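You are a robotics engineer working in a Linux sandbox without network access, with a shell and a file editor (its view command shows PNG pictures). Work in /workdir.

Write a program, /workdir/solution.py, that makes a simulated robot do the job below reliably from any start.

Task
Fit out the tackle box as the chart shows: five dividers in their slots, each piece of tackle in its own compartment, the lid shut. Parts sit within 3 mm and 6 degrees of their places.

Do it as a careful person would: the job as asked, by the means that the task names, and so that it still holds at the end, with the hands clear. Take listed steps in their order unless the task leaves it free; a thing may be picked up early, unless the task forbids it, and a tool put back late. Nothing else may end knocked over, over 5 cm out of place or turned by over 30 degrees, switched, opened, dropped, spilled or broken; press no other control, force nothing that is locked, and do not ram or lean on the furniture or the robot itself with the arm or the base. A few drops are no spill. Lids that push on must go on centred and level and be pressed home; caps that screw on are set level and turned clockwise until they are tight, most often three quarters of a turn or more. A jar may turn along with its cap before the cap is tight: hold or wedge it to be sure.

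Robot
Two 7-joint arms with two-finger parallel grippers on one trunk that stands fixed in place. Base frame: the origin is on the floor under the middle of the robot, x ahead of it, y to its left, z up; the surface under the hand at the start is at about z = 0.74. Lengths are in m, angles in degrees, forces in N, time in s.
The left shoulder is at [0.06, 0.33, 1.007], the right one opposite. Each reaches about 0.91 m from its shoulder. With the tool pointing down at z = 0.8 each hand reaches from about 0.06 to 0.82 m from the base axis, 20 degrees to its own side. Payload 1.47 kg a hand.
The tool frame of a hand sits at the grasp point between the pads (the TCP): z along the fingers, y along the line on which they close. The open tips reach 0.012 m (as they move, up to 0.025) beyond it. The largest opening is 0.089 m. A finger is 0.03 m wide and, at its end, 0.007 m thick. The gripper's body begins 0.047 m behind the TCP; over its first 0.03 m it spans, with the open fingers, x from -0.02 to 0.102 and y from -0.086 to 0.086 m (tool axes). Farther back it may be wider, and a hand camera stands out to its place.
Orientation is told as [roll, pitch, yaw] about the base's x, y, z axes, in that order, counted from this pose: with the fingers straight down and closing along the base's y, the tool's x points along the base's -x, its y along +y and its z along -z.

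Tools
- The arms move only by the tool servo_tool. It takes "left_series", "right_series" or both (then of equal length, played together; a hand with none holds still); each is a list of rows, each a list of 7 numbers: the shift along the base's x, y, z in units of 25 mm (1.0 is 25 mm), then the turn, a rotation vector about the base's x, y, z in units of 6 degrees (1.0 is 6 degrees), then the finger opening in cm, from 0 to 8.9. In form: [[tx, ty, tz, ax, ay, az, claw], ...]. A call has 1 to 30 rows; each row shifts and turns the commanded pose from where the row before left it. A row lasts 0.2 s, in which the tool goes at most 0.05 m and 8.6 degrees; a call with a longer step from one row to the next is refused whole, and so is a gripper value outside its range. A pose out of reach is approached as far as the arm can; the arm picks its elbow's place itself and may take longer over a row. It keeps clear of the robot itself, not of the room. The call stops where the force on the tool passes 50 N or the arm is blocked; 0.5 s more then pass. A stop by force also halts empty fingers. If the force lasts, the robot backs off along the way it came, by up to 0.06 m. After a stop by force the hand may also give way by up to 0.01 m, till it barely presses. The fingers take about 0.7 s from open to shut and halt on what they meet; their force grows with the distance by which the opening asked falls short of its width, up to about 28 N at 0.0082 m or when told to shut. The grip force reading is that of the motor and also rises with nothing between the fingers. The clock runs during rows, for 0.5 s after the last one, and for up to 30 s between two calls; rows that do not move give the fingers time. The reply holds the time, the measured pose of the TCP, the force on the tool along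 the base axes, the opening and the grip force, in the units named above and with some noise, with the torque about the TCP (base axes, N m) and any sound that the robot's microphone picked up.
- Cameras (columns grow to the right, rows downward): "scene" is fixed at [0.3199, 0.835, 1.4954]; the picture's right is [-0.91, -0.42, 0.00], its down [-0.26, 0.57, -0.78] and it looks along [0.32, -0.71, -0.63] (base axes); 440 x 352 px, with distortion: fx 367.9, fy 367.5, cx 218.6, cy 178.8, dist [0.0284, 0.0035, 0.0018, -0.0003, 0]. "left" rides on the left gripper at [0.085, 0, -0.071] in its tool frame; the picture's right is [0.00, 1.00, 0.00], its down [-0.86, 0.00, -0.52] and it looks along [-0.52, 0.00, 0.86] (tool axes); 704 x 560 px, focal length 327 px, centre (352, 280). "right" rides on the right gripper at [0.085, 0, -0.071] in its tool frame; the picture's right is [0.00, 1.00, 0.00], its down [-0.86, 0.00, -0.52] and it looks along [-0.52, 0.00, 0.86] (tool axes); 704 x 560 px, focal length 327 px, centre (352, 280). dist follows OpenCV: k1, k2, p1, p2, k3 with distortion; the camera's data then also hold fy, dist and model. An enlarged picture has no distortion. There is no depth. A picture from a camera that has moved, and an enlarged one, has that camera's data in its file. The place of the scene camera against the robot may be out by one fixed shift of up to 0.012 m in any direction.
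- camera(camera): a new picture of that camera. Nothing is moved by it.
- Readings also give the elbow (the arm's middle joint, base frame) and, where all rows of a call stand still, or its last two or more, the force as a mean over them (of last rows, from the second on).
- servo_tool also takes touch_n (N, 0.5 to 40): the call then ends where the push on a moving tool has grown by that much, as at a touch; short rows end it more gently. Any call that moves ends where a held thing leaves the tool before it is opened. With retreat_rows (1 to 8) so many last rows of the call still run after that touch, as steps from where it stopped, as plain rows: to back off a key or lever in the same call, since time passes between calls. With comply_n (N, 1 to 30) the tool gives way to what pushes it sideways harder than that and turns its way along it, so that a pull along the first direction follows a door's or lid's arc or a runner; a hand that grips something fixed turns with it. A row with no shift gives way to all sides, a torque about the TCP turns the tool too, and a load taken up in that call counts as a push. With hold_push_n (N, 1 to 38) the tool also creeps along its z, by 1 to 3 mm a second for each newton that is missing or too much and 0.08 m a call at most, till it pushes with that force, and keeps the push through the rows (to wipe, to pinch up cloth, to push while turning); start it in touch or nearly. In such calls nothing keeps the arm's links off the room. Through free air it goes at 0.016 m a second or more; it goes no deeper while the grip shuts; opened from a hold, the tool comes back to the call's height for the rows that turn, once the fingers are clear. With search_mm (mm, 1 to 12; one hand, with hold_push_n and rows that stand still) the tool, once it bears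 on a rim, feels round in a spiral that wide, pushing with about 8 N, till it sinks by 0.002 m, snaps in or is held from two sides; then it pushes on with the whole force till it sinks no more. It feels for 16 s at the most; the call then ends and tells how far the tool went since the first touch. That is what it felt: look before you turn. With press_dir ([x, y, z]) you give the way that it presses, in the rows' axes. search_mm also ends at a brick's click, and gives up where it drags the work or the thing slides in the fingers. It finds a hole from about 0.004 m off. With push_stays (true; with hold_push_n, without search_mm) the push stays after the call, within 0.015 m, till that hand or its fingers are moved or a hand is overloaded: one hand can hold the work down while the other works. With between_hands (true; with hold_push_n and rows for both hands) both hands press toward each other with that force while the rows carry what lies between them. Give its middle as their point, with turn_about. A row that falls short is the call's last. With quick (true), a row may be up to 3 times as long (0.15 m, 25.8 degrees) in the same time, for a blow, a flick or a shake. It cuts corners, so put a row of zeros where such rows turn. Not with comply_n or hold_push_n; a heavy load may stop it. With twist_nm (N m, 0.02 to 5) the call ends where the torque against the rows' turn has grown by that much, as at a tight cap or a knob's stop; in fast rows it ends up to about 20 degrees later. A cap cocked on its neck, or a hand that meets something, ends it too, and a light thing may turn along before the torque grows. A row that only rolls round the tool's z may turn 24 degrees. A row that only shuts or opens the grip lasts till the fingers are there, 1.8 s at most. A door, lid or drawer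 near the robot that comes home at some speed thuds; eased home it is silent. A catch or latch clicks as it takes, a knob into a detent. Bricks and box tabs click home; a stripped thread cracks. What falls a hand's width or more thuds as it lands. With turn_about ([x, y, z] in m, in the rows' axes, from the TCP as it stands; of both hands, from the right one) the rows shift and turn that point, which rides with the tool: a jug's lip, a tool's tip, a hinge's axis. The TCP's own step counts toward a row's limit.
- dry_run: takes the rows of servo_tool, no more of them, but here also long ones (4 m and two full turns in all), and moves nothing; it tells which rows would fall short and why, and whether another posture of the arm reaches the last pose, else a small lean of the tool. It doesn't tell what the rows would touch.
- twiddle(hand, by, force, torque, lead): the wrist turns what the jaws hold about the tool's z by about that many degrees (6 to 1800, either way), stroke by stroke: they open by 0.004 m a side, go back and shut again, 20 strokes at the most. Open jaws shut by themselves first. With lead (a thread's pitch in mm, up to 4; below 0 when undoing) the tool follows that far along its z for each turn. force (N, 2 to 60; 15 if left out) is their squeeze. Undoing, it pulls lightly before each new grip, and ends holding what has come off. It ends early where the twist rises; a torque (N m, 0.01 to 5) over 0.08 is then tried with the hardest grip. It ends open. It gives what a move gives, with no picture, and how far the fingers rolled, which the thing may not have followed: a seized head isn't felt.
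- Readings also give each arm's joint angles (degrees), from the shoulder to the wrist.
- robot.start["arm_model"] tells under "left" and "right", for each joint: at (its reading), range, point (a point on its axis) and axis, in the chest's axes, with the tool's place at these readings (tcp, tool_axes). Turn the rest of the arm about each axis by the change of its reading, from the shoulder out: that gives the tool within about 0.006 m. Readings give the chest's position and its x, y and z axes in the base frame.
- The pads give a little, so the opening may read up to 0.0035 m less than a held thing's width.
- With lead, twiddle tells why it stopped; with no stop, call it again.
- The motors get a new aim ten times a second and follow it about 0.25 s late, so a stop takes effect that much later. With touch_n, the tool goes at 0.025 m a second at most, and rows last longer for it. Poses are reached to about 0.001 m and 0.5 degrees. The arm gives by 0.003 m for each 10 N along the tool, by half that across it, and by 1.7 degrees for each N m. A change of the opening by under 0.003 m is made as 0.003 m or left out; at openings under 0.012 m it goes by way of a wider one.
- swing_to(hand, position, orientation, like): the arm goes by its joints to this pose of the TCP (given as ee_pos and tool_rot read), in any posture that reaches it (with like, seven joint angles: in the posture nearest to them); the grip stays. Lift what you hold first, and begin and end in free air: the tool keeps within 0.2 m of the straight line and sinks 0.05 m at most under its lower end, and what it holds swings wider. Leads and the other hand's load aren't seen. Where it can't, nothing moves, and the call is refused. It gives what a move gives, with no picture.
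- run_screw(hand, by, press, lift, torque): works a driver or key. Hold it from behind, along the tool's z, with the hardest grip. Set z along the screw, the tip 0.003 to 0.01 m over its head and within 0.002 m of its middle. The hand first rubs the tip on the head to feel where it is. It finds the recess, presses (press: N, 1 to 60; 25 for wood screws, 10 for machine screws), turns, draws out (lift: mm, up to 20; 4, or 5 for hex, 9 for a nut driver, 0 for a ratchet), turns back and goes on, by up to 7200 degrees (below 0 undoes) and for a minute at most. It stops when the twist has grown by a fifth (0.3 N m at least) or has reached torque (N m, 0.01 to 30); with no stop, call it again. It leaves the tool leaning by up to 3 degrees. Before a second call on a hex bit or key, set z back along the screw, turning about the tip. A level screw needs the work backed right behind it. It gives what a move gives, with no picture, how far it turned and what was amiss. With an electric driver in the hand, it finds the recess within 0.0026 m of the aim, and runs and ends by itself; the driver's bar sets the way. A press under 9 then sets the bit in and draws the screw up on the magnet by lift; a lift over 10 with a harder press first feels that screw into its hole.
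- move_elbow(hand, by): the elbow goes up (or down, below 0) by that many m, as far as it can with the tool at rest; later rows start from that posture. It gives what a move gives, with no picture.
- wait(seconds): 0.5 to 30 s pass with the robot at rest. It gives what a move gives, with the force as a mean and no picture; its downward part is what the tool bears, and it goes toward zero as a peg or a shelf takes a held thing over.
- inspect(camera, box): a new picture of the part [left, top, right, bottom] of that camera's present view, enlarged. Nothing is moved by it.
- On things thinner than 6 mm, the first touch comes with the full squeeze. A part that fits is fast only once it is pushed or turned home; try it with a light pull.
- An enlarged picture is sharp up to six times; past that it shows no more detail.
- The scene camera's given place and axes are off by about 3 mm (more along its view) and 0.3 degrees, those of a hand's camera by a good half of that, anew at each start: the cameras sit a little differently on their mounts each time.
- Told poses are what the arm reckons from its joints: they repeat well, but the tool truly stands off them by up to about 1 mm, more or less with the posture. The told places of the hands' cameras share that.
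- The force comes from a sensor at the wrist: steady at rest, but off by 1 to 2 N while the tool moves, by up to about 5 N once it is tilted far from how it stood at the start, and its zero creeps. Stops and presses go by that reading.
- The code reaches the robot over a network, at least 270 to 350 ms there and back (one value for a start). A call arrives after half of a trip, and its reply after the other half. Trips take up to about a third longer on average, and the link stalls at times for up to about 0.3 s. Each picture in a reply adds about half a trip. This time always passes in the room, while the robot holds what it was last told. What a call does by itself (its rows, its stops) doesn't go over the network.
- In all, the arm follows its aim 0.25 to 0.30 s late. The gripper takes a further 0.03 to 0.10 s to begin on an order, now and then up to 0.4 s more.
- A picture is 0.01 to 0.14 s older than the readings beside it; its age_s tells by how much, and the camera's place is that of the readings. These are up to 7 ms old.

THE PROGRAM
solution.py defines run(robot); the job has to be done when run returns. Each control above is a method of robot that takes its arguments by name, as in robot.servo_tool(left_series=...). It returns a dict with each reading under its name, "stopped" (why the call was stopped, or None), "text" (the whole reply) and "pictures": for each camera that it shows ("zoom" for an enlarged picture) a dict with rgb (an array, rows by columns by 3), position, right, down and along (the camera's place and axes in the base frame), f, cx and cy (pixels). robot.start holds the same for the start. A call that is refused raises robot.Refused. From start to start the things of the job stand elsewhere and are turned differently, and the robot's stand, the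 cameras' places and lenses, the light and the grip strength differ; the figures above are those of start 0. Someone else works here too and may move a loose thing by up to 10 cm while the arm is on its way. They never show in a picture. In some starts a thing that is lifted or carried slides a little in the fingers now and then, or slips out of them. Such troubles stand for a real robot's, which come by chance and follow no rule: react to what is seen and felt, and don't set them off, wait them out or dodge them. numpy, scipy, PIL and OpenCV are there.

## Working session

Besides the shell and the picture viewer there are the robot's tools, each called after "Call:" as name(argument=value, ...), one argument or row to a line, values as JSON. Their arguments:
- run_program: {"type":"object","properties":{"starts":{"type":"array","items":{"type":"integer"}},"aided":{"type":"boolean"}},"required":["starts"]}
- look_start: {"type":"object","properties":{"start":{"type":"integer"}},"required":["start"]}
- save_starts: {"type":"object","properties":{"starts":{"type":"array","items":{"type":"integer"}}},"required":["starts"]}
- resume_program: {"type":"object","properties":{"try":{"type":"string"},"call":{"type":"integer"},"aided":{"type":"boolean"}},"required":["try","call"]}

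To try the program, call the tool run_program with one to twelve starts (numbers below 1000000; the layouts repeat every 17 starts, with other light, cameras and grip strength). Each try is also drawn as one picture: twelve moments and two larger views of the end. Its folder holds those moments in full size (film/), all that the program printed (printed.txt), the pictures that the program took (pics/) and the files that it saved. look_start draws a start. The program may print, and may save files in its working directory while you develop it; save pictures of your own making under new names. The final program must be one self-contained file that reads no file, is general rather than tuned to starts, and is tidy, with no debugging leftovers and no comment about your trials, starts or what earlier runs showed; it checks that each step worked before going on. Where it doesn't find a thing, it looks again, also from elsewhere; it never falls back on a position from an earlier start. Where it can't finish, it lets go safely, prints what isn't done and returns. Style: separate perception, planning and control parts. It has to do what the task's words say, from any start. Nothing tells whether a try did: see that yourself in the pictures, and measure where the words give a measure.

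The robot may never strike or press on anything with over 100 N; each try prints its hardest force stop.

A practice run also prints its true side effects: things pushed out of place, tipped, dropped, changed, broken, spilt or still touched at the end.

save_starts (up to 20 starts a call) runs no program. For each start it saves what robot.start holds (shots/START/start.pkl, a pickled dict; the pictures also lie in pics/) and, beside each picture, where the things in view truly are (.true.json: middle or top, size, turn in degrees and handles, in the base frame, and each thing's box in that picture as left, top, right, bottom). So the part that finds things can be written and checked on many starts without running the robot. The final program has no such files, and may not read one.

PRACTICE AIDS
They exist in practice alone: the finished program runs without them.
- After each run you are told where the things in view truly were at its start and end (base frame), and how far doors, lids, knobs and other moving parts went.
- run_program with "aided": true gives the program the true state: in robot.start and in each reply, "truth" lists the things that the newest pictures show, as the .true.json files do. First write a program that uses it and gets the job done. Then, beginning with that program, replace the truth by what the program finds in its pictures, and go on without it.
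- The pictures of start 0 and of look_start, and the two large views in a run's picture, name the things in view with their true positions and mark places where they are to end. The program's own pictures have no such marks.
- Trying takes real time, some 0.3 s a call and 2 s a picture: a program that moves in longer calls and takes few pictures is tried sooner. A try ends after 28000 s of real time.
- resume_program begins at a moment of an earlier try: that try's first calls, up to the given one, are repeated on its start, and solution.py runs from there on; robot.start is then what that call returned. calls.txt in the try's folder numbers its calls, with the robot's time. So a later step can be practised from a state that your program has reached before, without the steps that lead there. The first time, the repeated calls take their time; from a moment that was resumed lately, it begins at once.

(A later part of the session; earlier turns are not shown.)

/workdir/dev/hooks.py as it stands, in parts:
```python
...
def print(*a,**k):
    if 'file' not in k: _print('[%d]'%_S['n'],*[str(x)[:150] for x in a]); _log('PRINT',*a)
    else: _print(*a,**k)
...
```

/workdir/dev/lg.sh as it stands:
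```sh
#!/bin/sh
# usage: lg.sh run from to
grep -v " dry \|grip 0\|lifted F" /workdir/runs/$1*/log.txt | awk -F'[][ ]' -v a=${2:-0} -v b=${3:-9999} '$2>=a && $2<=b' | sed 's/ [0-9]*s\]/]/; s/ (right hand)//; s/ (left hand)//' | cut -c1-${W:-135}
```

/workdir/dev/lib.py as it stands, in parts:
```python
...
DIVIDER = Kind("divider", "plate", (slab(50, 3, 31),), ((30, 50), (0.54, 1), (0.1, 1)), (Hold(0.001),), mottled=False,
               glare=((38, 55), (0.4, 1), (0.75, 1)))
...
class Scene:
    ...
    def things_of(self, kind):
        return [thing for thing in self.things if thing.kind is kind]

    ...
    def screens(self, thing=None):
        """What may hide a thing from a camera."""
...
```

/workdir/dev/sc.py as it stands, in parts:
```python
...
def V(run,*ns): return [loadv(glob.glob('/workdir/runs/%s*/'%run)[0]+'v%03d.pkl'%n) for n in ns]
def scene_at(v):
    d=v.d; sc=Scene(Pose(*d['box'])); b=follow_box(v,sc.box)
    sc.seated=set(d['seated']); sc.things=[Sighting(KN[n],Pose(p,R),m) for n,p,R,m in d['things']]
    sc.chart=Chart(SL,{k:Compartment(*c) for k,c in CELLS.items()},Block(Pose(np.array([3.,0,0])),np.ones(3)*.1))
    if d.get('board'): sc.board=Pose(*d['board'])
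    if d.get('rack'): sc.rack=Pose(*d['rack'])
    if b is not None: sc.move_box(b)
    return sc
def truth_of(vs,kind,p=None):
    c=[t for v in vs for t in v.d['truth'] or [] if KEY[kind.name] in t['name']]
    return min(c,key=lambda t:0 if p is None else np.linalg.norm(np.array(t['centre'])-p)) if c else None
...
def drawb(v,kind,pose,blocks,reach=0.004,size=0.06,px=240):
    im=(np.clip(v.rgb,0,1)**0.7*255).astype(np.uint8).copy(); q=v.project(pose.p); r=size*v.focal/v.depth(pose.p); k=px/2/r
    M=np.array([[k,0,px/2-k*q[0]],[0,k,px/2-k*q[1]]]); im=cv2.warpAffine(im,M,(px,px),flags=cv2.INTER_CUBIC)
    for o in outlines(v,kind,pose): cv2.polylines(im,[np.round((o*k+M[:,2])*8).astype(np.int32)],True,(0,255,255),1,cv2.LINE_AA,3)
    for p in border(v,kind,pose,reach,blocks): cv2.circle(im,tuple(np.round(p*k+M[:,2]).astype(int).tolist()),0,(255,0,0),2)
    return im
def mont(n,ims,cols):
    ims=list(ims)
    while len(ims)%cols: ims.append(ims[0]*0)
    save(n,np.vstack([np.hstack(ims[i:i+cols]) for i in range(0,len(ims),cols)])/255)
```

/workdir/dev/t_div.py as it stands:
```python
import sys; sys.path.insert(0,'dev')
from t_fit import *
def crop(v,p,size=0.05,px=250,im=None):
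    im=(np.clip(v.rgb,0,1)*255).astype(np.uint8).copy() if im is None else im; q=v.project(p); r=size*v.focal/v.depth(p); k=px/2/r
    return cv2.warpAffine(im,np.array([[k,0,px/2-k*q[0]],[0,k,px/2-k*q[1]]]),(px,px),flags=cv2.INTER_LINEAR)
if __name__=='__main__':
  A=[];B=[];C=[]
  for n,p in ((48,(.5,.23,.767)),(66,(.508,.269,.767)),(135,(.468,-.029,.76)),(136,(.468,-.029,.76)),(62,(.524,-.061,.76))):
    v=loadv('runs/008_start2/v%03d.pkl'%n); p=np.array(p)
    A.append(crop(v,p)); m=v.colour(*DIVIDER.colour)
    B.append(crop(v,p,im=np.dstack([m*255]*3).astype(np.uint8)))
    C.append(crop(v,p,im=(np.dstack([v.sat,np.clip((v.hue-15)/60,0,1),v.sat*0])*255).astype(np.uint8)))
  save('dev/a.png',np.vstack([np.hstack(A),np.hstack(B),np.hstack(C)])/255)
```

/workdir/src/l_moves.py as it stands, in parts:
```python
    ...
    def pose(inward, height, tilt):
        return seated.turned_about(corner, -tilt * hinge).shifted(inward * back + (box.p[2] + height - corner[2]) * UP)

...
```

Call:
run_program(
  starts=[27,28,29,31,32,33],
  aided=true,
)

```text
start 27: the program ran to its end; ended at 1191 s after 614 calls; force stops 0; side effects: none; picture: runs/033_start27/film.png
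truly, at the start (base frame, m): tackle box middle [0.481, -0.006, 0.758], turned -93.0 degrees; yellow divider middle [0.467, 0.344, 0.767], turned -96.0 degrees; yellow divider middle [0.463, 0.304, 0.767], turned -96.0 degrees; yellow divider middle [0.459, 0.264, 0.767], turned -96.0 degrees; yellow divider middle [0.455, 0.225, 0.767], turned -96.0 degrees; yellow divider middle [0.451, 0.185, 0.767], turned -96.0 degrees; green minnow lure middle [0.293, -0.26, 0.748], turned 103.0 degrees; pink pencil lure middle [0.44, -0.235, 0.76], turned -90.0 degrees; orange crank lure middle [0.43, -0.354, 0.76], turned -90.0 degrees; red popper lure middle [0.438, -0.441, 0.748], turned -60.0 degrees; bell sinker middle [0.483, -0.355, 0.763], turned -90.0 degrees; purple bead tub middle [0.592, -0.297, 0.751], turned -78.0 degrees; white float middle [0.615, -0.413, 0.748], turned 64.0 degrees; blue leader spool middle [0.598, -0.178, 0.748], turned 121.0 degrees; tackle box lid middle [0.615, -0.014, 0.847], turned to 125.0 degrees (shut 0.0, open 125.0); tackle board middle [0.465, -0.285, 0.75], turned -90.0 degrees
truly, at the end (base frame, m): tackle box middle [0.479, -0.008, 0.758], turned -92.0 degrees; yellow divider middle [0.428, 0.069, 0.759], turned -92.0 degrees; yellow divider middle [0.48, 0.03, 0.759], turned -92.0 degrees; yellow divider middle [0.533, -0.011, 0.759], turned 87.0 degrees; yellow divider middle [0.424, -0.044, 0.759], turned -92.0 degrees; yellow divider middle [0.476, -0.084, 0.759], turned -92.0 degrees; green minnow lure middle [0.536, 0.047, 0.752], turned -94.0 degrees; pink pencil lure middle [0.531, -0.068, 0.753], turned -92.0 degrees; orange crank lure middle [0.486, 0.069, 0.752], turned -90.0 degrees; red popper lure middle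 [0.478, -0.026, 0.752], turned -91.0 degrees; purple bead tub middle [0.426, 0.09, 0.755], turned -109.0 degrees; white float middle [0.426, 0.011, 0.752], turned -92.0 degrees; blue leader spool middle [0.422, -0.083, 0.752], turned 58.0 degrees; tackle board middle [0.463, -0.285, 0.75], turned -89.0 degrees; divider board middle [0.459, 0.265, 0.75], turned -96.0 degrees; chart middle [0.736, 0.325, 0.873], turned -82.0 degrees
truly, parts that move: tackle box lid turns from 0 (shut) to 125 (open) degrees: 125 at the start, -0 to 125 on the way, -0 at the end
[116] Setback: the divider slipped out.
[189] Setback: the divider has moved.
[241] DROP pencil at 436,-165,813
[242] Setback: the pencil slipped out.
[287] Setback: the crank slipped out.
[517] Setback: the fingers missed the leader spool.
END min 1,-0,1 y-2 t0 | pen 0,-1,2 y0 t43 | cra 4,1,1 y2 t0 | pop -0,1,1 y1 t0 | sin -2,1,0 t0 | bea -2,1,1 t0 | flo 0,-2,0 y0 t19 | lea -0,-1,1 t0 lid []
[614] The tackle box is fitted out and shut.
calls 614 t 1191.0 real 684

start 28: the program ran to its end; ended at 1433 s after 769 calls; force stops 0; side effects: none; picture: runs/033_start28/film.png
truly, at the start (base frame, m): tackle box middle [0.638, -0.003, 0.758], turned -93.0 degrees; yellow divider middle [0.605, 0.333, 0.767], turned -91.0 degrees; yellow divider middle [0.604, 0.293, 0.767], turned -91.0 degrees; yellow divider middle [0.604, 0.253, 0.767], turned -91.0 degrees; yellow divider middle [0.603, 0.213, 0.767], turned -91.0 degrees; yellow divider middle [0.602, 0.173, 0.767], turned -91.0 degrees; green minnow lure middle [0.463, -0.209, 0.748], turned 131.0 degrees; pink pencil lure middle [0.614, -0.234, 0.76], turned -96.0 degrees; orange crank lure middle [0.591, -0.351, 0.76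], turned -96.0 degrees; red popper lure middle [0.763, -0.297, 0.748], turned -96.0 degrees; bell sinker middle [0.644, -0.358, 0.763], turned -96.0 degrees; purple bead tub middle [0.448, -0.291, 0.751], turned -151.0 degrees; white float middle [0.486, -0.133, 0.748], turned 177.0 degrees; blue leader spool middle [0.736, -0.415, 0.758], turned 115.0 degrees; divider board middle [0.604, 0.253, 0.75], turned -91.0 degrees; tackle board middle [0.633, -0.286, 0.75], turned -96.0 degrees
truly, at the end (base frame, m): tackle box middle [0.631, -0.007, 0.758], turned -92.0 degrees; yellow divider middle [0.58, 0.071, 0.759], turned 88.0 degrees; yellow divider middle [0.633, 0.031, 0.759], turned 88.0 degrees; yellow divider middle [0.685, -0.008, 0.759], turned -92.0 degrees; yellow divider middle [0.576, -0.043, 0.759], turned -92.0 degrees; yellow divider middle [0.628, -0.082, 0.759], turned -92.0 degrees; green minnow lure middle [0.688, 0.05, 0.752], turned -94.0 degrees; pink pencil lure middle [0.685, -0.066, 0.752], turned -94.0 degrees; orange crank lure middle [0.633, 0.07, 0.752], turned -93.0 degrees; red popper lure middle [0.63, -0.022, 0.752], turned -90.0 degrees; purple bead tub middle [0.576, 0.087, 0.755], turned 168.0 degrees; white float middle [0.577, 0.015, 0.752], turned -92.0 degrees; blue leader spool middle [0.575, -0.08, 0.752], turned 132.0 degrees; divider board middle [0.604, 0.253, 0.75], turned -91.0 degrees; tackle board middle [0.633, -0.286, 0.75], turned -96.0 degrees
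truly, parts that move: tackle box lid turns from 0 (shut) to 125 (open) degrees: 125 at the start, -0 to 125 on the way, -0 at the end
[94] DROP divider at 617,-3,811
[95] Setback: the divider slipped out.
[114] Setback: no way to take the divider was found.
[134] drag divider True 9 580,-16,823 y0 l0 5s
[155] drag divider True 9 583,11,824 y-180 l0 5s
[181] set down divider 500,0,742
[199] set down divider 500,-1,758
[238] DROP divider at 603,294,813
[239] Setback: the divider slipped out.
[277] Setback: the fingers were blocked at the divider.
[291] DROP divider at 582,71,806
[292] Setback: the divider slipped out.
[314] Setback: the divider has moved.
[329] Setback: the divider has moved.
[349] drag divider True 3 582,76,870 y45 l0 6s
[366] Setback: the divider has moved.
[393] set down divider 500,-0,740
[412] set down divider 501,1,759
[673] drag popper True 3 790,-285,833 y84 l15 6s
[687] drag popper True 3 788,-282,828 y-94 l15 5s
[706] drag popper True 3 787,-284,836 y-139 l15 7s
END min 1,2,1 y-2 t0 | pen 2,0,1 y-2 t0 | cra -1,1,1 y-1 t0 | pop -0,4,1 y2 t0 | bea -4,-3,1 t0 | flo -1,1,0 y0 t19 | lea 1,1,1 t0 lid [-0.0]
[769] The tackle box is fitted out and shut.
calls 769 t 1432.6 real 714

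start 29: the program ran to its end; ended at 1297 s after 628 calls; force stops 0; side effects: none; picture: runs/033_start29/film.png
truly, at the start (base frame, m): tackle box middle [0.57, 0.017, 0.758], turned -93.0 degrees; yellow divider middle [0.566, 0.338, 0.767], turned -92.0 degrees; yellow divider middle [0.564, 0.298, 0.767], turned -92.0 degrees; yellow divider middle [0.563, 0.258, 0.767], turned -92.0 degrees; yellow divider middle [0.561, 0.218, 0.767], turned -92.0 degrees; yellow divider middle [0.56, 0.178, 0.767], turned -92.0 degrees; green minnow lure middle [0.723, -0.165, 0.748], turned -32.0 degrees; pink pencil lure middle [0.54, -0.235, 0.76], turned -90.0 degrees; orange crank lure middle [0.53, -0.354, 0.76], turned -90.0 degrees; red popper lure middle [0.709, -0.313, 0.748], turned 81.0 degrees; bell sinker middle [0.583, -0.355, 0.763], turned -90.0 degrees; purple bead tub middle [0.411, -0.241, 0.751], turned 105.0 degrees; white float middle [0.434, -0.383, 0.751], turned -175.0 degrees; blue leader spool middle [0.624, -0.426, 0.748], turned 40.0 degrees; tackle box lid middle [0.705, 0.01, 0.847], turned to 125.0 degrees (shut 0.0, open 125.0); tackle board middle [0.565, -0.285, 0.75], turned -90.0 degrees
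truly, at the end (base frame, m): tackle box middle [0.565, 0.014, 0.758], turned -92.0 degrees; yellow divider middle [0.514, 0.091, 0.759], turned -92.0 degrees; yellow divider middle [0.567, 0.051, 0.759], turned -92.0 degrees; yellow divider middle [0.619, 0.012, 0.759], turned 88.0 degrees; yellow divider middle [0.51, -0.022, 0.759], turned -92.0 degrees; yellow divider middle [0.563, -0.062, 0.759], turned -92.0 degrees; green minnow lure middle [0.622, 0.07, 0.752], turned -92.0 degrees; pink pencil lure middle [0.615, -0.044, 0.752], turned -92.0 degrees; orange crank lure middle [0.568, 0.087, 0.752], turned -94.0 degrees; red popper lure middle [0.564, -0.005, 0.752], turned -93.0 degrees; purple bead tub middle [0.516, 0.112, 0.755], turned -119.0 degrees; white float middle [0.51, 0.033, 0.752], turned -94.0 degrees; blue leader spool middle [0.508, -0.06, 0.752], turned 112.0 degrees; tackle board middle [0.565, -0.285, 0.75], turned -90.0 degrees; divider board middle [0.562, 0.259, 0.75], turned -92.0 degrees
truly, parts that move: tackle box lid turns from 0 (shut) to 125 (open) degrees: 125 at the start, -0 to 125 on the way, -0 at the end
[52] DROP divider at 552,139,821
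[53] Setback: the divider slipped out.
[79] Setback: the divider has moved.
[156] DROP divider at 563,298,823
[157] Setback: the divider slipped out.
[195] DROP divider at 531,162,810
[196] Setback: the divider slipped out.
[220] drag divider True 2 538,161,832 y180 l0 6s
[241] set down divider 429,21,757
[316] DROP pencil at 541,-235,805
[317] Setback: the pencil slipped out.
[354] drag pencil True 1 617,-47,837 y-2 l0 6s
[470] Setback: the float has moved.
[543] set down bead tub 428,9,753
[563] set down bead tub 430,20,756
END min 1,1,1 y0 t0 | pen -2,1,1 y0 t0 | cra 0,-3,1 y-2 t0 | pop -0,-0,1 y-1 t0 | bea 2,1,1 t0 | flo -2,-2,0 y-2 t19 | lea -0,0,1 t0 lid [-0.0]
[628] The tackle box is fitted out and shut.
calls 628 t 1296.8 real 664

start 31: the program ran to its end; ended at 1044 s after 528 calls; force stops 0; side effects: none; picture: runs/033_start31/film.png
truly, at the start (base frame, m): tackle box middle [0.541, 0.023, 0.758], turned -83.0 degrees; yellow divider middle [0.538, 0.349, 0.767], turned -96.0 degrees; yellow divider middle [0.534, 0.309, 0.767], turned -96.0 degrees; yellow divider middle [0.53, 0.269, 0.767], turned -96.0 degrees; yellow divider middle [0.526, 0.229, 0.767], turned -96.0 degrees; yellow divider middle [0.522, 0.19, 0.767], turned -96.0 degrees; green minnow lure middle [0.621, -0.241, 0.76], turned 101.0 degrees; pink pencil lure middle [0.49, -0.235, 0.76], turned -90.0 degrees; orange crank lure middle [0.48, -0.354, 0.76], turned -90.0 degrees; red popper lure middle [0.372, -0.103, 0.748], turned 8.0 degrees; bell sinker middle [0.533, -0.355, 0.763], turned -90.0 degrees; purple bead tub middle [0.656, -0.33, 0.751], turned 122.0 degrees; white float middle [0.471, -0.47, 0.748], turned 83.0 degrees; blue leader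 spool middle [0.691, -0.153, 0.748], turned -3.0 degrees; tackle board middle [0.515, -0.285, 0.75], turned -90.0 degrees; tackle box lid middle [0.675, 0.038, 0.847], turned to 125.0 degrees (shut 0.0, open 125.0)
truly, at the end (base frame, m): tackle box middle [0.54, 0.022, 0.758], turned -80.0 degrees; yellow divider middle [0.474, 0.086, 0.759], turned -80.0 degrees; yellow divider middle [0.534, 0.059, 0.759], turned -80.0 degrees; yellow divider middle [0.594, 0.031, 0.759], turned 100.0 degrees; yellow divider middle [0.494, -0.025, 0.759], turned -80.0 degrees; yellow divider middle [0.554, -0.053, 0.759], turned -80.0 degrees; green minnow lure middle [0.584, 0.089, 0.752], turned -81.0 degrees; pink pencil lure middle [0.604, -0.022, 0.752], turned -80.0 degrees; orange crank lure middle [0.528, 0.096, 0.752], turned -77.0 degrees; red popper lure middle [0.544, 0.005, 0.752], turned -81.0 degrees; purple bead tub middle [0.471, 0.107, 0.755], turned 39.0 degrees; white float middle [0.485, 0.029, 0.752], turned -80.0 degrees; blue leader spool middle [0.501, -0.063, 0.752], turned 98.0 degrees; tackle board middle [0.515, -0.285, 0.75], turned -90.0 degrees; divider board middle [0.53, 0.267, 0.75], turned -96.0 degrees
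truly, parts that move: tackle box lid turns from 0 (shut) to 125 (open) degrees: 125 at the start, -0 to 125 on the way, -0 at the end
[91] DROP divider at 531,269,803
[92] Setback: the divider slipped out.
[184] Setback: the fingers missed the minnow.
[280] DROP popper at 481,-12,808
[281] Setback: the popper slipped out.
[458] set down minnow 411,0,748
END min 1,1,1 y-1 t0 | pen 1,3,1 y0 t0 | cra 1,-1,1 y3 t0 | pop 1,1,1 y-1 t180 | bea 1,1,1 t0 | flo 1,-2,0 y0 t19 | lea 1,-1,1 t0 lid [-0.0]
[528] The tackle box is fitted out and shut.
calls 528 t 1044.1 real 610

start 32: the program ran to its end; ended at 2088 s after 1161 calls; force stops 0; side effects: none; picture: runs/033_start32/film.png
truly, at the start (base frame, m): tackle box middle [0.631, -0.041, 0.758], turned -110.0 degrees; yellow divider middle [0.615, 0.3, 0.767], turned -90.0 degrees; yellow divider middle [0.615, 0.26, 0.767], turned -90.0 degrees; yellow divider middle [0.615, 0.22, 0.767], turned -90.0 degrees; yellow divider middle [0.615, 0.18, 0.767], turned -90.0 degrees; yellow divider middle [0.615, 0.14, 0.767], turned -90.0 degrees; green minnow lure middle [0.479, -0.428, 0.748], turned -90.0 degrees; pink pencil lure middle [0.59, -0.285, 0.76], turned -90.0 degrees; orange crank lure middle [0.58, -0.404, 0.76], turned -90.0 degrees; red popper lure middle [0.746, -0.366, 0.748], turned 95.0 degrees; bell sinker middle [0.633, -0.405, 0.763], turned -90.0 degrees; purple bead tub middle [0.464, -0.145, 0.751], turned -125.0 degrees; white float middle [0.776, -0.233, 0.748], turned -29.0 degrees; blue leader spool middle [0.53, -0.335, 0.76], turned -128.0 degrees; divider board middle [0.615, 0.22, 0.75], turned -90.0 degrees; tackle box lid middle [0.758, -0.087, 0.847],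 turned to 125.0 degrees (shut 0.0, open 125.0)
truly, at the end (base frame, m): tackle box middle [0.631, -0.04, 0.758], turned -110.0 degrees; yellow divider middle [0.615, 0.3, 0.767], turned -90.0 degrees; yellow divider middle [0.615, 0.26, 0.767], turned -90.0 degrees; yellow divider middle [0.5, 0.011, 0.755], turned 160.0 degrees; yellow divider middle [0.568, -0.057, 0.759], turned -110.0 degrees; yellow divider middle [0.605, -0.111, 0.759], turned -110.0 degrees; green minnow lure middle [0.703, -0.003, 0.752], turned -112.0 degrees; pink pencil lure middle [0.66, -0.112, 0.752], turned -111.0 degrees; orange crank lure middle [0.658, 0.032, 0.752], turned -108.0 degrees; red popper lure middle [0.619, -0.102, 0.784], turned -48.0 degrees; bell sinker middle [0.598, -0.129, 0.755], turned 145.0 degrees; purple bead tub middle [0.611, 0.069, 0.755], turned -173.0 degrees; white float middle [0.587, -0.004, 0.752], turned -110.0 degrees; blue leader spool middle [0.554, -0.091, 0.752], turned 121.0 degrees; tackle board middle [0.615, -0.335, 0.75], turned -90.0 degrees; divider board middle [0.615, 0.22, 0.75], turned -90.0 degrees
truly, parts that move: tackle box lid turns from 0 (shut) to 125 (open) degrees: 125 at the start, 125 to 125 on the way, 125 at the end
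der has moved.
[464] drag divider True 3 651,109,833 y-135 l15 4s
[473] Setback: the divider has moved.
[482] Setback: the divider has moved.
[492] Setback: the divider has moved.
[505] drag divider True 7 650,111,835 y2 l21 4s
[519] drag divider True 5 652,110,834 y-178 l21 5s
[532] drag divider True 5 644,116,831 y-90 l15 4s
[542] Setback: the divider has moved.
[552] Setback: the divider has moved.
[626] drag pencil True 1 660,-116,836 y-20 l0 8s
[780] drag popper True 3 773,-379,833 y-85 l0 5s
[794] DROP popper at 586,-52,961
[796] Setback: the popper slipped out.
[808] Setback: the popper has moved.
[820] Setback: the popper has moved.
[841] Setback: the popper has moved.
[853] drag popper True 13 626,-96,904 y-126 l1 4s
[918] Setback: the popper wasn't found.
[941] set down float 500,10,748
[1017] Setback: the divider has moved.
[1026] Setback: the divider has moved.
[1035] Setback: the divider has moved.
[1044] Setback: the divider has moved.
[1053] Setback: the divider has moved.
[1062] Setback: the divider has moved.
[1076] drag divider True 3 693,115,820 y-180 l0 5s
[1094] set down divider 501,11,741
[1107] DROP divider at 502,13,777
[1108] Setback: the divider slipped out.
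[1126] set down divider 499,10,755
, line 2443, in line_up
    measured = self.scout.in_hand(hand)
  File "solution.py", line 2800, in g
    t=_tm.time(); r=f(*a,**k); _S['dt']=_tm.time()-t
                    ~^^^^^^^^
  File "solution.py", line 2355, in in_hand
    views = self.watch(hand, (tool @ load.pose).p, 3.0 if load.kind is DIVIDER else 2.0)
  File "solution.py", line 2184, in watch
    far_view = hand.other.look(point, zoom)
  File "solution.py", line 2783, in _l
    v=_look(self,at,zoom); sc=_S['job'].scene; v.n=_S['n']; v.truth=_S.get('last')
  File "solution.py", line 1948, in look
    picture = self.rig.call("inspect", camera=self.side, box=box)["pictures"]["zoom"]
              ~~~~~~~~~~~~~^^^^^^^^^^^^^^^^^^^^^^^^^^^^^^^^^^^^^^
  File "solution.py", line 2771, in _c
    if _S['n']==_S.get('limit',1150): raise KeyboardInterrupt
                                      ^^^^^^^^^^^^^^^^^^^^^^^
KeyboardInterrupt

END min 1,2,1 y-2 t0 | pen -2,-0,1 y-1 t0 | cra 1,1,1 y2 t0 | pop 10,-44,33 y62 t90 | sin -1,-0,0 t0 | bea -2,1,1 t0 | flo 0,-0,0 y0 t19 | lea -1,2,1 t0 lid [125.0]
[1158] set down divider 500,10,755
[1162] Not done: the divider in lane 1, slot 1; the divider in lane 2, slot 2; the divider in lane 3, slot 3; the popper; the lid.
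calls 1162 t 2087.8 real 1082

start 33: the program ran to its end; ended at 2020 s after 999 calls; force stops 0; side effects: none; picture: runs/033_start33/film.png
truly, at the start (base frame, m): tackle box middle [0.593, -0.033, 0.758], turned -89.0 degrees; yellow divider middle [0.534, 0.338, 0.767], turned -80.0 degrees; yellow divider middle [0.54, 0.299, 0.767], turned -80.0 degrees; yellow divider middle [0.547, 0.26, 0.767], turned -80.0 degrees; yellow divider middle [0.554, 0.22, 0.767], turned -80.0 degrees; yellow divider middle [0.561, 0.181, 0.767], turned -80.0 degrees; green minnow lure middle [0.689, -0.442, 0.748], turned 4.0 degrees; pink pencil lure middle [0.54, -0.235, 0.76], turned -90.0 degrees; orange crank lure middle [0.53, -0.354, 0.76], turned -90.0 degrees; red popper lure middle [0.615, -0.212, 0.762], turned -117.0 degrees; bell sinker middle [0.583, -0.355, 0.763], turned -90.0 degrees; purple bead tub middle [0.459, -0.088, 0.751], turned 39.0 degrees; white float middle [0.749, -0.361, 0.748], turned 135.0 degrees; blue leader spool middle [0.459, -0.374, 0.76], turned -92.0 degrees; tackle board middle [0.565, -0.285, 0.75], turned -90.0 degrees; divider board middle [0.547, 0.26, 0.75], turned -80.0 degrees
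truly, at the end (base frame, m): tackle box middle [0.589, -0.027, 0.758], turned -91.0 degrees; yellow divider middle [0.536, 0.05, 0.759], turned -91.0 degrees; yellow divider middle [0.59, 0.01, 0.759], turned -91.0 degrees; yellow divider middle [0.643, -0.029, 0.759], turned 89.0 degrees; yellow divider middle [0.535, -0.064, 0.759], turned -91.0 degrees; yellow divider middle [0.588, -0.103, 0.759], turned 89.0 degrees; green minnow lure middle [0.646, 0.029, 0.752], turned -93.0 degrees; pink pencil lure middle [0.643, -0.085, 0.752], turned -89.0 degrees; orange crank lure middle [0.59, 0.051, 0.752], turned 93.0 degrees; red popper lure middle [0.589, -0.043, 0.752], turned -91.0 degrees; bell sinker middle [0.587, -0.127, 0.754], turned -103.0 degrees; purple bead tub middle [0.538, 0.069, 0.755], turned -9.0 degrees; white float middle [0.536, -0.008, 0.752], turned -92.0 degrees; blue leader spool middle [0.535, -0.102, 0.752], turned -154.0 degrees; tackle board middle [0.565, -0.285, 0.75], turned -90.0 degrees; divider board middle [0.547, 0.259, 0.75], turned -80.0 degrees
truly, parts that move: tackle box lid turns from 0 (shut) to 125 (open) degrees: 125 at the start, -0 to 125 on the way, -0 at the end
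[53] DROP divider at 558,158,822
[54] Setback: the divider slipped out.
[80] set down divider 450,-20,756
[188] DROP divider at 534,226,816
[189] Setback: the divider slipped out.
[215] set down divider 450,-20,759
[235] Setback: the fingers missed the divider.
[244] Setback: the divider has moved.
[253] Setback: the divider has moved.
[263] Setback: the divider has moved.
[272] Setback: the divider has moved.
[281] Setback: the divider has moved.
[296] Setback: the fingers missed the divider.
[306] Setback: the divider has moved.
[321] Setback: the fingers missed the divider.
[330] Setback: the divider has moved.
[339] Setback: the divider has moved.
[348] Setback: the divider has moved.
[391] Setback: the minnow didn't go in.
[395] set down minnow 401,-70,747
[469] DROP crank at 533,-38,809
[470] Setback: the crank slipped out.
[487] drag crank True 15 538,-16,837 y73 l0 10s
[502] drag crank True 14 535,-11,838 y-44 l0 8s
[519] Setback: the crank can't be put down as it sits in the fingers.
[524] set down crank 400,-71,748
[563] drag crank True 1 588,38,837 y91 l0 6s
[615] DROP sinker at 537,-132,812
[616] Setback: the sinker slipped out.
[715] Setback: the sinker has moved.
[724] Setback: the sinker has moved.
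[739] Setback: the fingers missed the sinker.
[745] Setback: no way to take the sinker was found.
[761] Setback: no way to take the sinker was found.
[767] Setback: no way to take the sinker was found.
[773] Setback: no way to take the sinker was found.
[787] drag sinker True 1 533,-158,841 y180 l15 6s
[793] Setback: no way to take the sinker was found.
[802] Setback: the sinker has moved.
[816] drag sinker True 2 500,-162,842 y45 l0 6s
[836] Setback: the fingers missed the sinker.
[846] Setback: the sinker has moved.
[899] Setback: the fingers missed the divider.
[922] set down divider 451,-21,756
END min 2,-0,1 y-2 t0 | pen 1,0,1 y2 t0 | cra -0,2,1 y-176 t0 | pop 0,3,1 y0 t0 | sin -0,-5,-1 t114 | bea 1,0,1 t0 | flo 1,-1,0 y-1 t19 | lea 1,0,1 t0 lid []
[999] The tackle box is fitted out and shut.
calls 999 t 2020.0 real 1086
```

```bash
cd /workdir && grep -v "^\[.*DROP xx" runs/033_start32/printed.txt | head -50; W=150 dev/lg.sh 033_start32 85 200
```

```text
[92] DROP divider at 596,90,820
[93] Setback: the divider slipped out.
[120] Setback: the divider has moved.
[134] drag divider True 5 651,109,834 y-180 l15 4s
[144] Setback: the divider has moved.
[154] Setback: the divider has moved.
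[163] Setback: the divider has moved.
[176] drag divider True 3 651,111,834 y-135 l15 4s
[185] Setback: the divider has moved.
[198] drag divider True 4 645,105,831 y90 l15 5s
[212] drag divider True 5 644,110,831 y-90 l15 4s
[225] drag divider True 7 650,110,835 y2 l21 5s
[234] Setback: the divider has moved.
[247] drag divider True 3 646,112,834 y90 l15 4s
[256] Setback: the divider has moved.
[265] Setback: the divider has moved.
[278] drag divider True 7 651,110,834 y180 l15 4s
[287] Setback: the divider has moved.
[297] Setback: the divider has moved.
[306] Setback: the divider has moved.
[319] drag divider True 3 652,109,834 y-135 l15 4s
[328] Setback: the divider has moved.
[337] Setback: the divider has moved.
[346] Setback: the divider has moved.
[359] drag divider True 7 650,111,835 y2 l21 5s
[369] Setback: the divider has moved.
[378] Setback: the divider has moved.
[387] Setback: the divider has moved.
[400] drag divider True 5 644,115,831 y-90 l15 5s
[409] Setback: the divider has moved.
[422] drag divider True 7 650,110,833 y180 l15 5s
[432] Setback: the divider has moved.
[442] Setback: the divider has moved.
[451] Setback: the divider has moved.
[464] drag divider True 3 651,109,833 y-135 l15 4s
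[473] Setback: the divider has moved.
[482] Setback: the divider has moved.
[492] Setback: the divider has moved.
[505] drag divider True 7 650,111,835 y2 l21 4s
[519] drag divider True 5 652,110,834 y-178 l21 5s
[532] drag divider True 5 644,116,831 y-90 l15 4s
[542] Setback: the divider has moved.
[552] Setback: the divider has moved.
[626] drag pencil True 1 660,-116,836 y-20 l0 8s
[780] drag popper True 3 773,-379,833 y-85 l0 5s
[794] DROP popper at 586,-52,961
[796] Setback: the popper slipped out.
[808] Setback: the popper has moved.
[820] Setback: the popper has moved.
[841] Setback: the popper has moved.
[85] choose divider 0s left 614,219,793 y-180 l8 open 21/3.0 -> 684,-60,784 y-20 l8 drop 0 shift 0
[87] confirm True m0.83 err -0,-1,1 yaw 0 tilt 0/0
[92] picked gap 0.0027
[92] PRINT DROP divider at 596,90,820
[93] PRINT Setback: the divider slipped out.
[100] slot (2, 3) False err 77,53,-0 yaw -0 tilt 0/0
[110] unwound right -21,-29,-2,139,-1,71,-163
[116] inspect True divider m0.89 err 1,-0,8 yaw -11 tilt 88/90  [113, 116]
[116] choose divider 0s None
[116] choose divider 0s None
[116] choose divider 0s None
[120] PRINT Setback: the divider has moved.
[127] inspect True divider m0.74 err -1,3,8 yaw -21 tilt 88/90  [123, 127]
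[127] choose divider 0s None
[127] choose divider 0s None
[127] choose divider 0s None
[134] PRINT drag divider True 5 651,109,834 y-180 l15 4s
[140] inspect True divider m0.86 err 2,0,8 yaw -12 tilt 88/90  [137, 140]
[140] choose divider 0s None
[140] choose divider 0s None
[140] choose divider 0s None
[144] PRINT Setback: the divider has moved.
[151] inspect True divider m0.74 err -1,3,8 yaw -20 tilt 88/90  [147, 151]
[151] choose divider 0s None
[151] choose divider 0s None
[151] choose divider 0s None
[154] PRINT Setback: the divider has moved.
[160] inspect True divider m0.82 err 1,1,8 yaw -11 tilt 88/90  [157, 160]
[160] choose divider 0s None
[160] choose divider 0s None
[160] choose divider 0s None
[163] PRINT Setback: the divider has moved.
[169] inspect True divider m0.85 err 2,1,8 yaw -14 tilt 88/90  [166, 169]
[169] choose divider 0s None
[169] choose divider 0s None
[169] choose divider 0s None
[176] PRINT drag divider True 3 651,111,834 y-135 l15 4s
[182] inspect True divider m0.81 err 1,2,8 yaw -13 tilt 88/90  [179, 182]
[182] choose divider 0s None
[182] choose divider 0s None
[182] choose divider 0s None
[185] PRINT Setback: the divider has moved.
[191] inspect True divider m0.81 err 1,2,8 yaw -13 tilt 88/90  [188, 191]
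[191] choose divider 0s None
[191] choose divider 0s None
[191] choose divider 0s None
[198] PRINT drag divider True 4 645,105,831 y90 l15 5s
```

```bash
cd /workdir && cat > dev/t_a.py <<'E'
from sc import *
vs=V('033_start32',113,116,120,123,127)
sc=scene_at(vs[2]); 
th=min(sc.things_of(DIVIDER),key=lambda t:abs(t.pose.p[1]-.11)); print(th.pose.p,th.pose.R.round(2), truth_of(vs,DIVIDER,th.pose.p),sc.rack.p,sc.box.p,sc.box.yaw)
ims=[drawb(v,DIVIDER,th.pose,sc.screens(th),px=340,size=.07) for v in vs]
mont('dev/a.png',ims,5)
E
python3 dev/t_a.py; cat src/l_moves.py
```

```text
[0.67336364 0.10180798 0.74870741] [[-0.8   0.24 -0.55]
 [-0.54  0.12  0.83]
 [ 0.27  0.96  0.04]] {'name': 'yellow divider', 'centre': [0.672, 0.102, 0.741], 'size': [0.003, 0.05, 0.031], 'yaw': 135.0, 'tilt': 90, 'foot_top_z': [0.74, 0.743]} [0.61561525 0.21921716 0.74607317] [ 0.63100757 -0.03968373  0.776     ] -20.190304396393387

def is_alike(tool, other):
    shift, angle = tool.apart(other)
    return shift < 0.012 and angle < 12


def hover_pose(tool, load, height):
    """The tool pose raised until both its fingers and its load are that high over the rim."""
    lowest = min(load.points(tool)[:, 2].min(), finger_points(tool, load.width)[:, 2].min())
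    return tool.raised(max(RIM_Z + height - lowest, 0.002))


def straight_entry(release, load):
    """Tool poses that lower a piece of tackle. Once the fingers are inside, they give up the margin at their side."""
    length = np.linalg.norm(release.shift)
    back = release.shift * min(length, 0.0012) / max(length, 1e-6)
    return [hover_pose(release.tool, load, 0.004), release.tool.raised(0.004), release.tool.shifted(-back)]


def tilted_entry(seated, load, box):
    """Tool poses that lead a divider into its slot.

    It fits its lane too closely to go straight in. One corner dips in first, well clear of the front wall, and is
    brought up against that wall; then the divider is turned upright and goes down.
    """
    divider, back, hinge = seated @ load.pose, box.R[:, 0], box.R[:, 1]
    corner = divider.p - DIVIDER.half[0] * back - DIVIDER.half[2] * UP

    def pose(inward, height, tilt):
        return seated.turned_about(corner, -tilt * hinge).shifted(inward * back + (box.p[2] + height - corner[2]) * UP)

    stages = [pose(0.0018, 0.005, 8), pose(0.0018, -0.003, 8), pose(-0.0009, -0.0035, 8), pose(-0.0012, -0.004, 0),
              pose(-0.0005, -0.009, 0)]
    return [stage for stage in stages for _ in range(2)] + [seated.shifted(-0.0005 * back)]


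def slide_between(start, end, count=5):
    """Poses that lead from one pose to another by a straight shift and a steady turn."""
    angle = turn_vector(end.R @ start.R.T)
    return [start.turned(angle * part).shifted((end.p - start.p) * part) for part in np.linspace(0, 1, count)]


def open_places(reach, thing, scene):
    """Costs and poses near by to which a thing can be drawn; those in which it can be gripped are the cheap ones."""
    kind, pose, box = thing.kind, thing.pose, scene.box
    near, is_long = nearby(scene.obstacles(thing), pose.p, 0.3), kind.form == "long"
    ways = pose.yaw + np.array([90, -90, 45, -45, 135, -135, 0, 180] if is_long else range(0, 360, 45))
    goals = [(150 * length + number // 2 * is_long, pose.shifted(length * spin(way)[:, 0]))
             for (number, way), length in product(enumerate(ways), (0.012, 0.025, 0.04))]
    if scene.is_over_box(pose.p):
        aligned = pose.turned(UP * wrap(box.yaw + 90 - pose.yaw, 180)) if is_long else pose
        inward = -wrap(box.local(pose.p)[0], LANE_PITCH)
        goals += [(150 * abs(along), aligned.shifted(box.R @ [inward, along, 0]))
                  for along in (0, -0.005, 0.005, -0.012, 0.012)]
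    else:
        goals = [goal for goal in goals if scene.room(np.array([2 * goal[1].p - pose.p]))[0] > 0.01]
    heights = pose.apply(kind.rough_skin)[:, 2]
    upper = kind.rough_skin[heights > heights.min() + 0.002]
    margin = min(clearance(pose.apply(upper), near), 0) - 0.001
    good = 0
    for cost, goal in sorted(goals, key=lambda goal: goal[0]):
        if good < 3 and (goal.apart(pose)[0] > 0.003 or goal.apart(pose)[1] > 5) and all(
                is_clear(step.apply(upper), near, margin) for step in slide_between(pose, goal)):
            ease = next(plan_grasps(reach, Sighting(kind, goal), near), None)
            good += ease is not None
            yield cost + ease[0] / 2 if ease else 30 - cost, goal


def plan_drags(reach, thing, goals, obstacles):
    """The ways, best first, to draw a thing to one of the goals with the shut fingers pressed on its top.

    Each is the goal and the tool's poses on the way.
    """
    points, near = thing.pose.apply(thing.kind.points), nearby(obstacles, thing.pose.p, 0.3)
    top = points[:, 2].max()
    crest, presses = Pose(np.array([*points[points[:, 2] > top - 0.001, :2].mean(0), top])), []
    yaws = np.arange(0, 360, 45) + (thing.pose.yaw if thing.kind.form == "long" else 0)
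    for yaw, pitch, roll in product(yaws, (0, -15, 15, -30, 30), (0, -15, 15)):
        tool = tool_pose(crest.p, yaw, pitch, roll)
        tips = finger_points(tool, 0.0)
        tool = tool.shifted(crest.p - tips[tips[:, 2] < tips[:, 2].min() + 0.0005].mean(0))
        cost = reach.strain(tool.raised(0.02)) + 2 * lean_cost(tool.R[2, 2]) + 2 * abs(np.sin(np.radians(yaw - yaws[0])))
        presses += [(cost + 300 * abs(aside), tool.shifted(aside * tool.R[:, 0]))
                    for aside in ((0,) if pitch else (0, -0.005, 0.005, -0.01, 0.01))]

    def work_out(tool, goal):
        way = [step @ thing.pose.inverse() @ tool for step in slide_between(thing.pose, goal)]
        if all(is_clear(finger_points(pose, 0.0), near, 0.0005) and is_clear(body_points(pose, 0.0), near, 0.006)
               for pose in [*way, tool.raised(0.012), tool.raised(0.03)]):
            return 0.0, (goal, way)
        return None

    options = [(press[0] + cost, press[1], goal) for press, (cost, goal) in product(presses, goals)]
    return (result for _, result in in_order(options, work_out))


def plan_box_draw(reach, box):
    """Tool poses for shut fingers that hook behind the box's front wall and draw it near; none if it is near enough."""
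    excess = np.linalg.norm((box.p - reach.shoulder)[:2]) - BOX_REACH
    if excess < 0:
        return []
    hook = tool_pose(box.apply([lane_x(0), 0, tip_reach(0.0) - 0.009]), box.yaw - 90 * reach.sign)
    return [hook, hook.shifted(-(0.016 + min(excess + 0.025, 0.07)) * box.R[:, 0])]


def fork_pose(box, angle, lean, side_lean, yaw, gap, offset):
    """The tool pose with the lid's tab between the fingers, offset from their middle toward the far finger.

    The fingers close across the hinge. They lean forward, toward the box, and sideways about their closing line. The
    more squarely they point at the lid, the farther they have to reach past the tab to get behind it.
    """
    axes = box.R @ turn([0, -lean, 0]) @ turn([side_lean, 0, 0]) @ spin(yaw) @ FINGERS_DOWN
    far, forward = box.R @ turn([0, -lean, 0]) @ [1, 0, 0], box.R @ turn([0, -lean, 0]) @ -UP
    tips = np.array([[side * 0.015, 0, tip_reach(gap)] for side in (-1, 1)]) @ axes.T
    leading = tips[np.argmax(tips @ forward)] * min(abs(side_lean) / 20, 0.6) + tips.mean(0) * max(
        1 - abs(side_lean) / 20, 0.4)
    depth = np.interp(angle, (15, 60), (0.009, 0.013)) + np.interp(angle + lean, (130, 145, 155), (0, 0.005, 0.012))
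    depth -= ((tips - leading) @ forward).max()
    tab = lid_frame(box, angle).apply([-TAB_END, 0, 0.0015])
    return Pose(tab + depth * forward - offset * far - leading, axes)


def plan_lid_ways(reach, box, angle):
    """Costs and lists of (tool pose, opening) that lead the lid from an angle to shut.

    The far finger draws the lid past the upright; from there on it rests on the near finger.
    """
    angles = [angle, *np.arange(angle, 12, -2.5), *np.arange(12, -2.5, -1.5)]
    for first, last, side, yaw in product((10, 20, 30), (55, 42), (0, 15, 30), (-90, 90)):
        way = []
        for number, now in enumerate(angles):
            lean = np.interp(now, (10, 80, 110), (last, max(first - 10, 15), first))
            gap = np.interp(now, (88, 118), (0.018, 0.085 if first > 15 else 0.06))
            offset = np.interp(now, (66, 76), (-1, 1)) * (gap / 2 - 0.003) - (0.01 if number == 0 else 0)
            way.append((fork_pose(box, now, lean, -side * reach.sign, yaw, gap, offset), gap))
        if hand_clearance(*way[0], lid_blocks(box, angle)) > 0.003:
            strain = max(reach.strain(pose) for pose, _ in way[::5])
            if strain < np.inf:
                yield strain + (first / 10) ** 2 + side / 6 + (55 - last) / 6, way
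```

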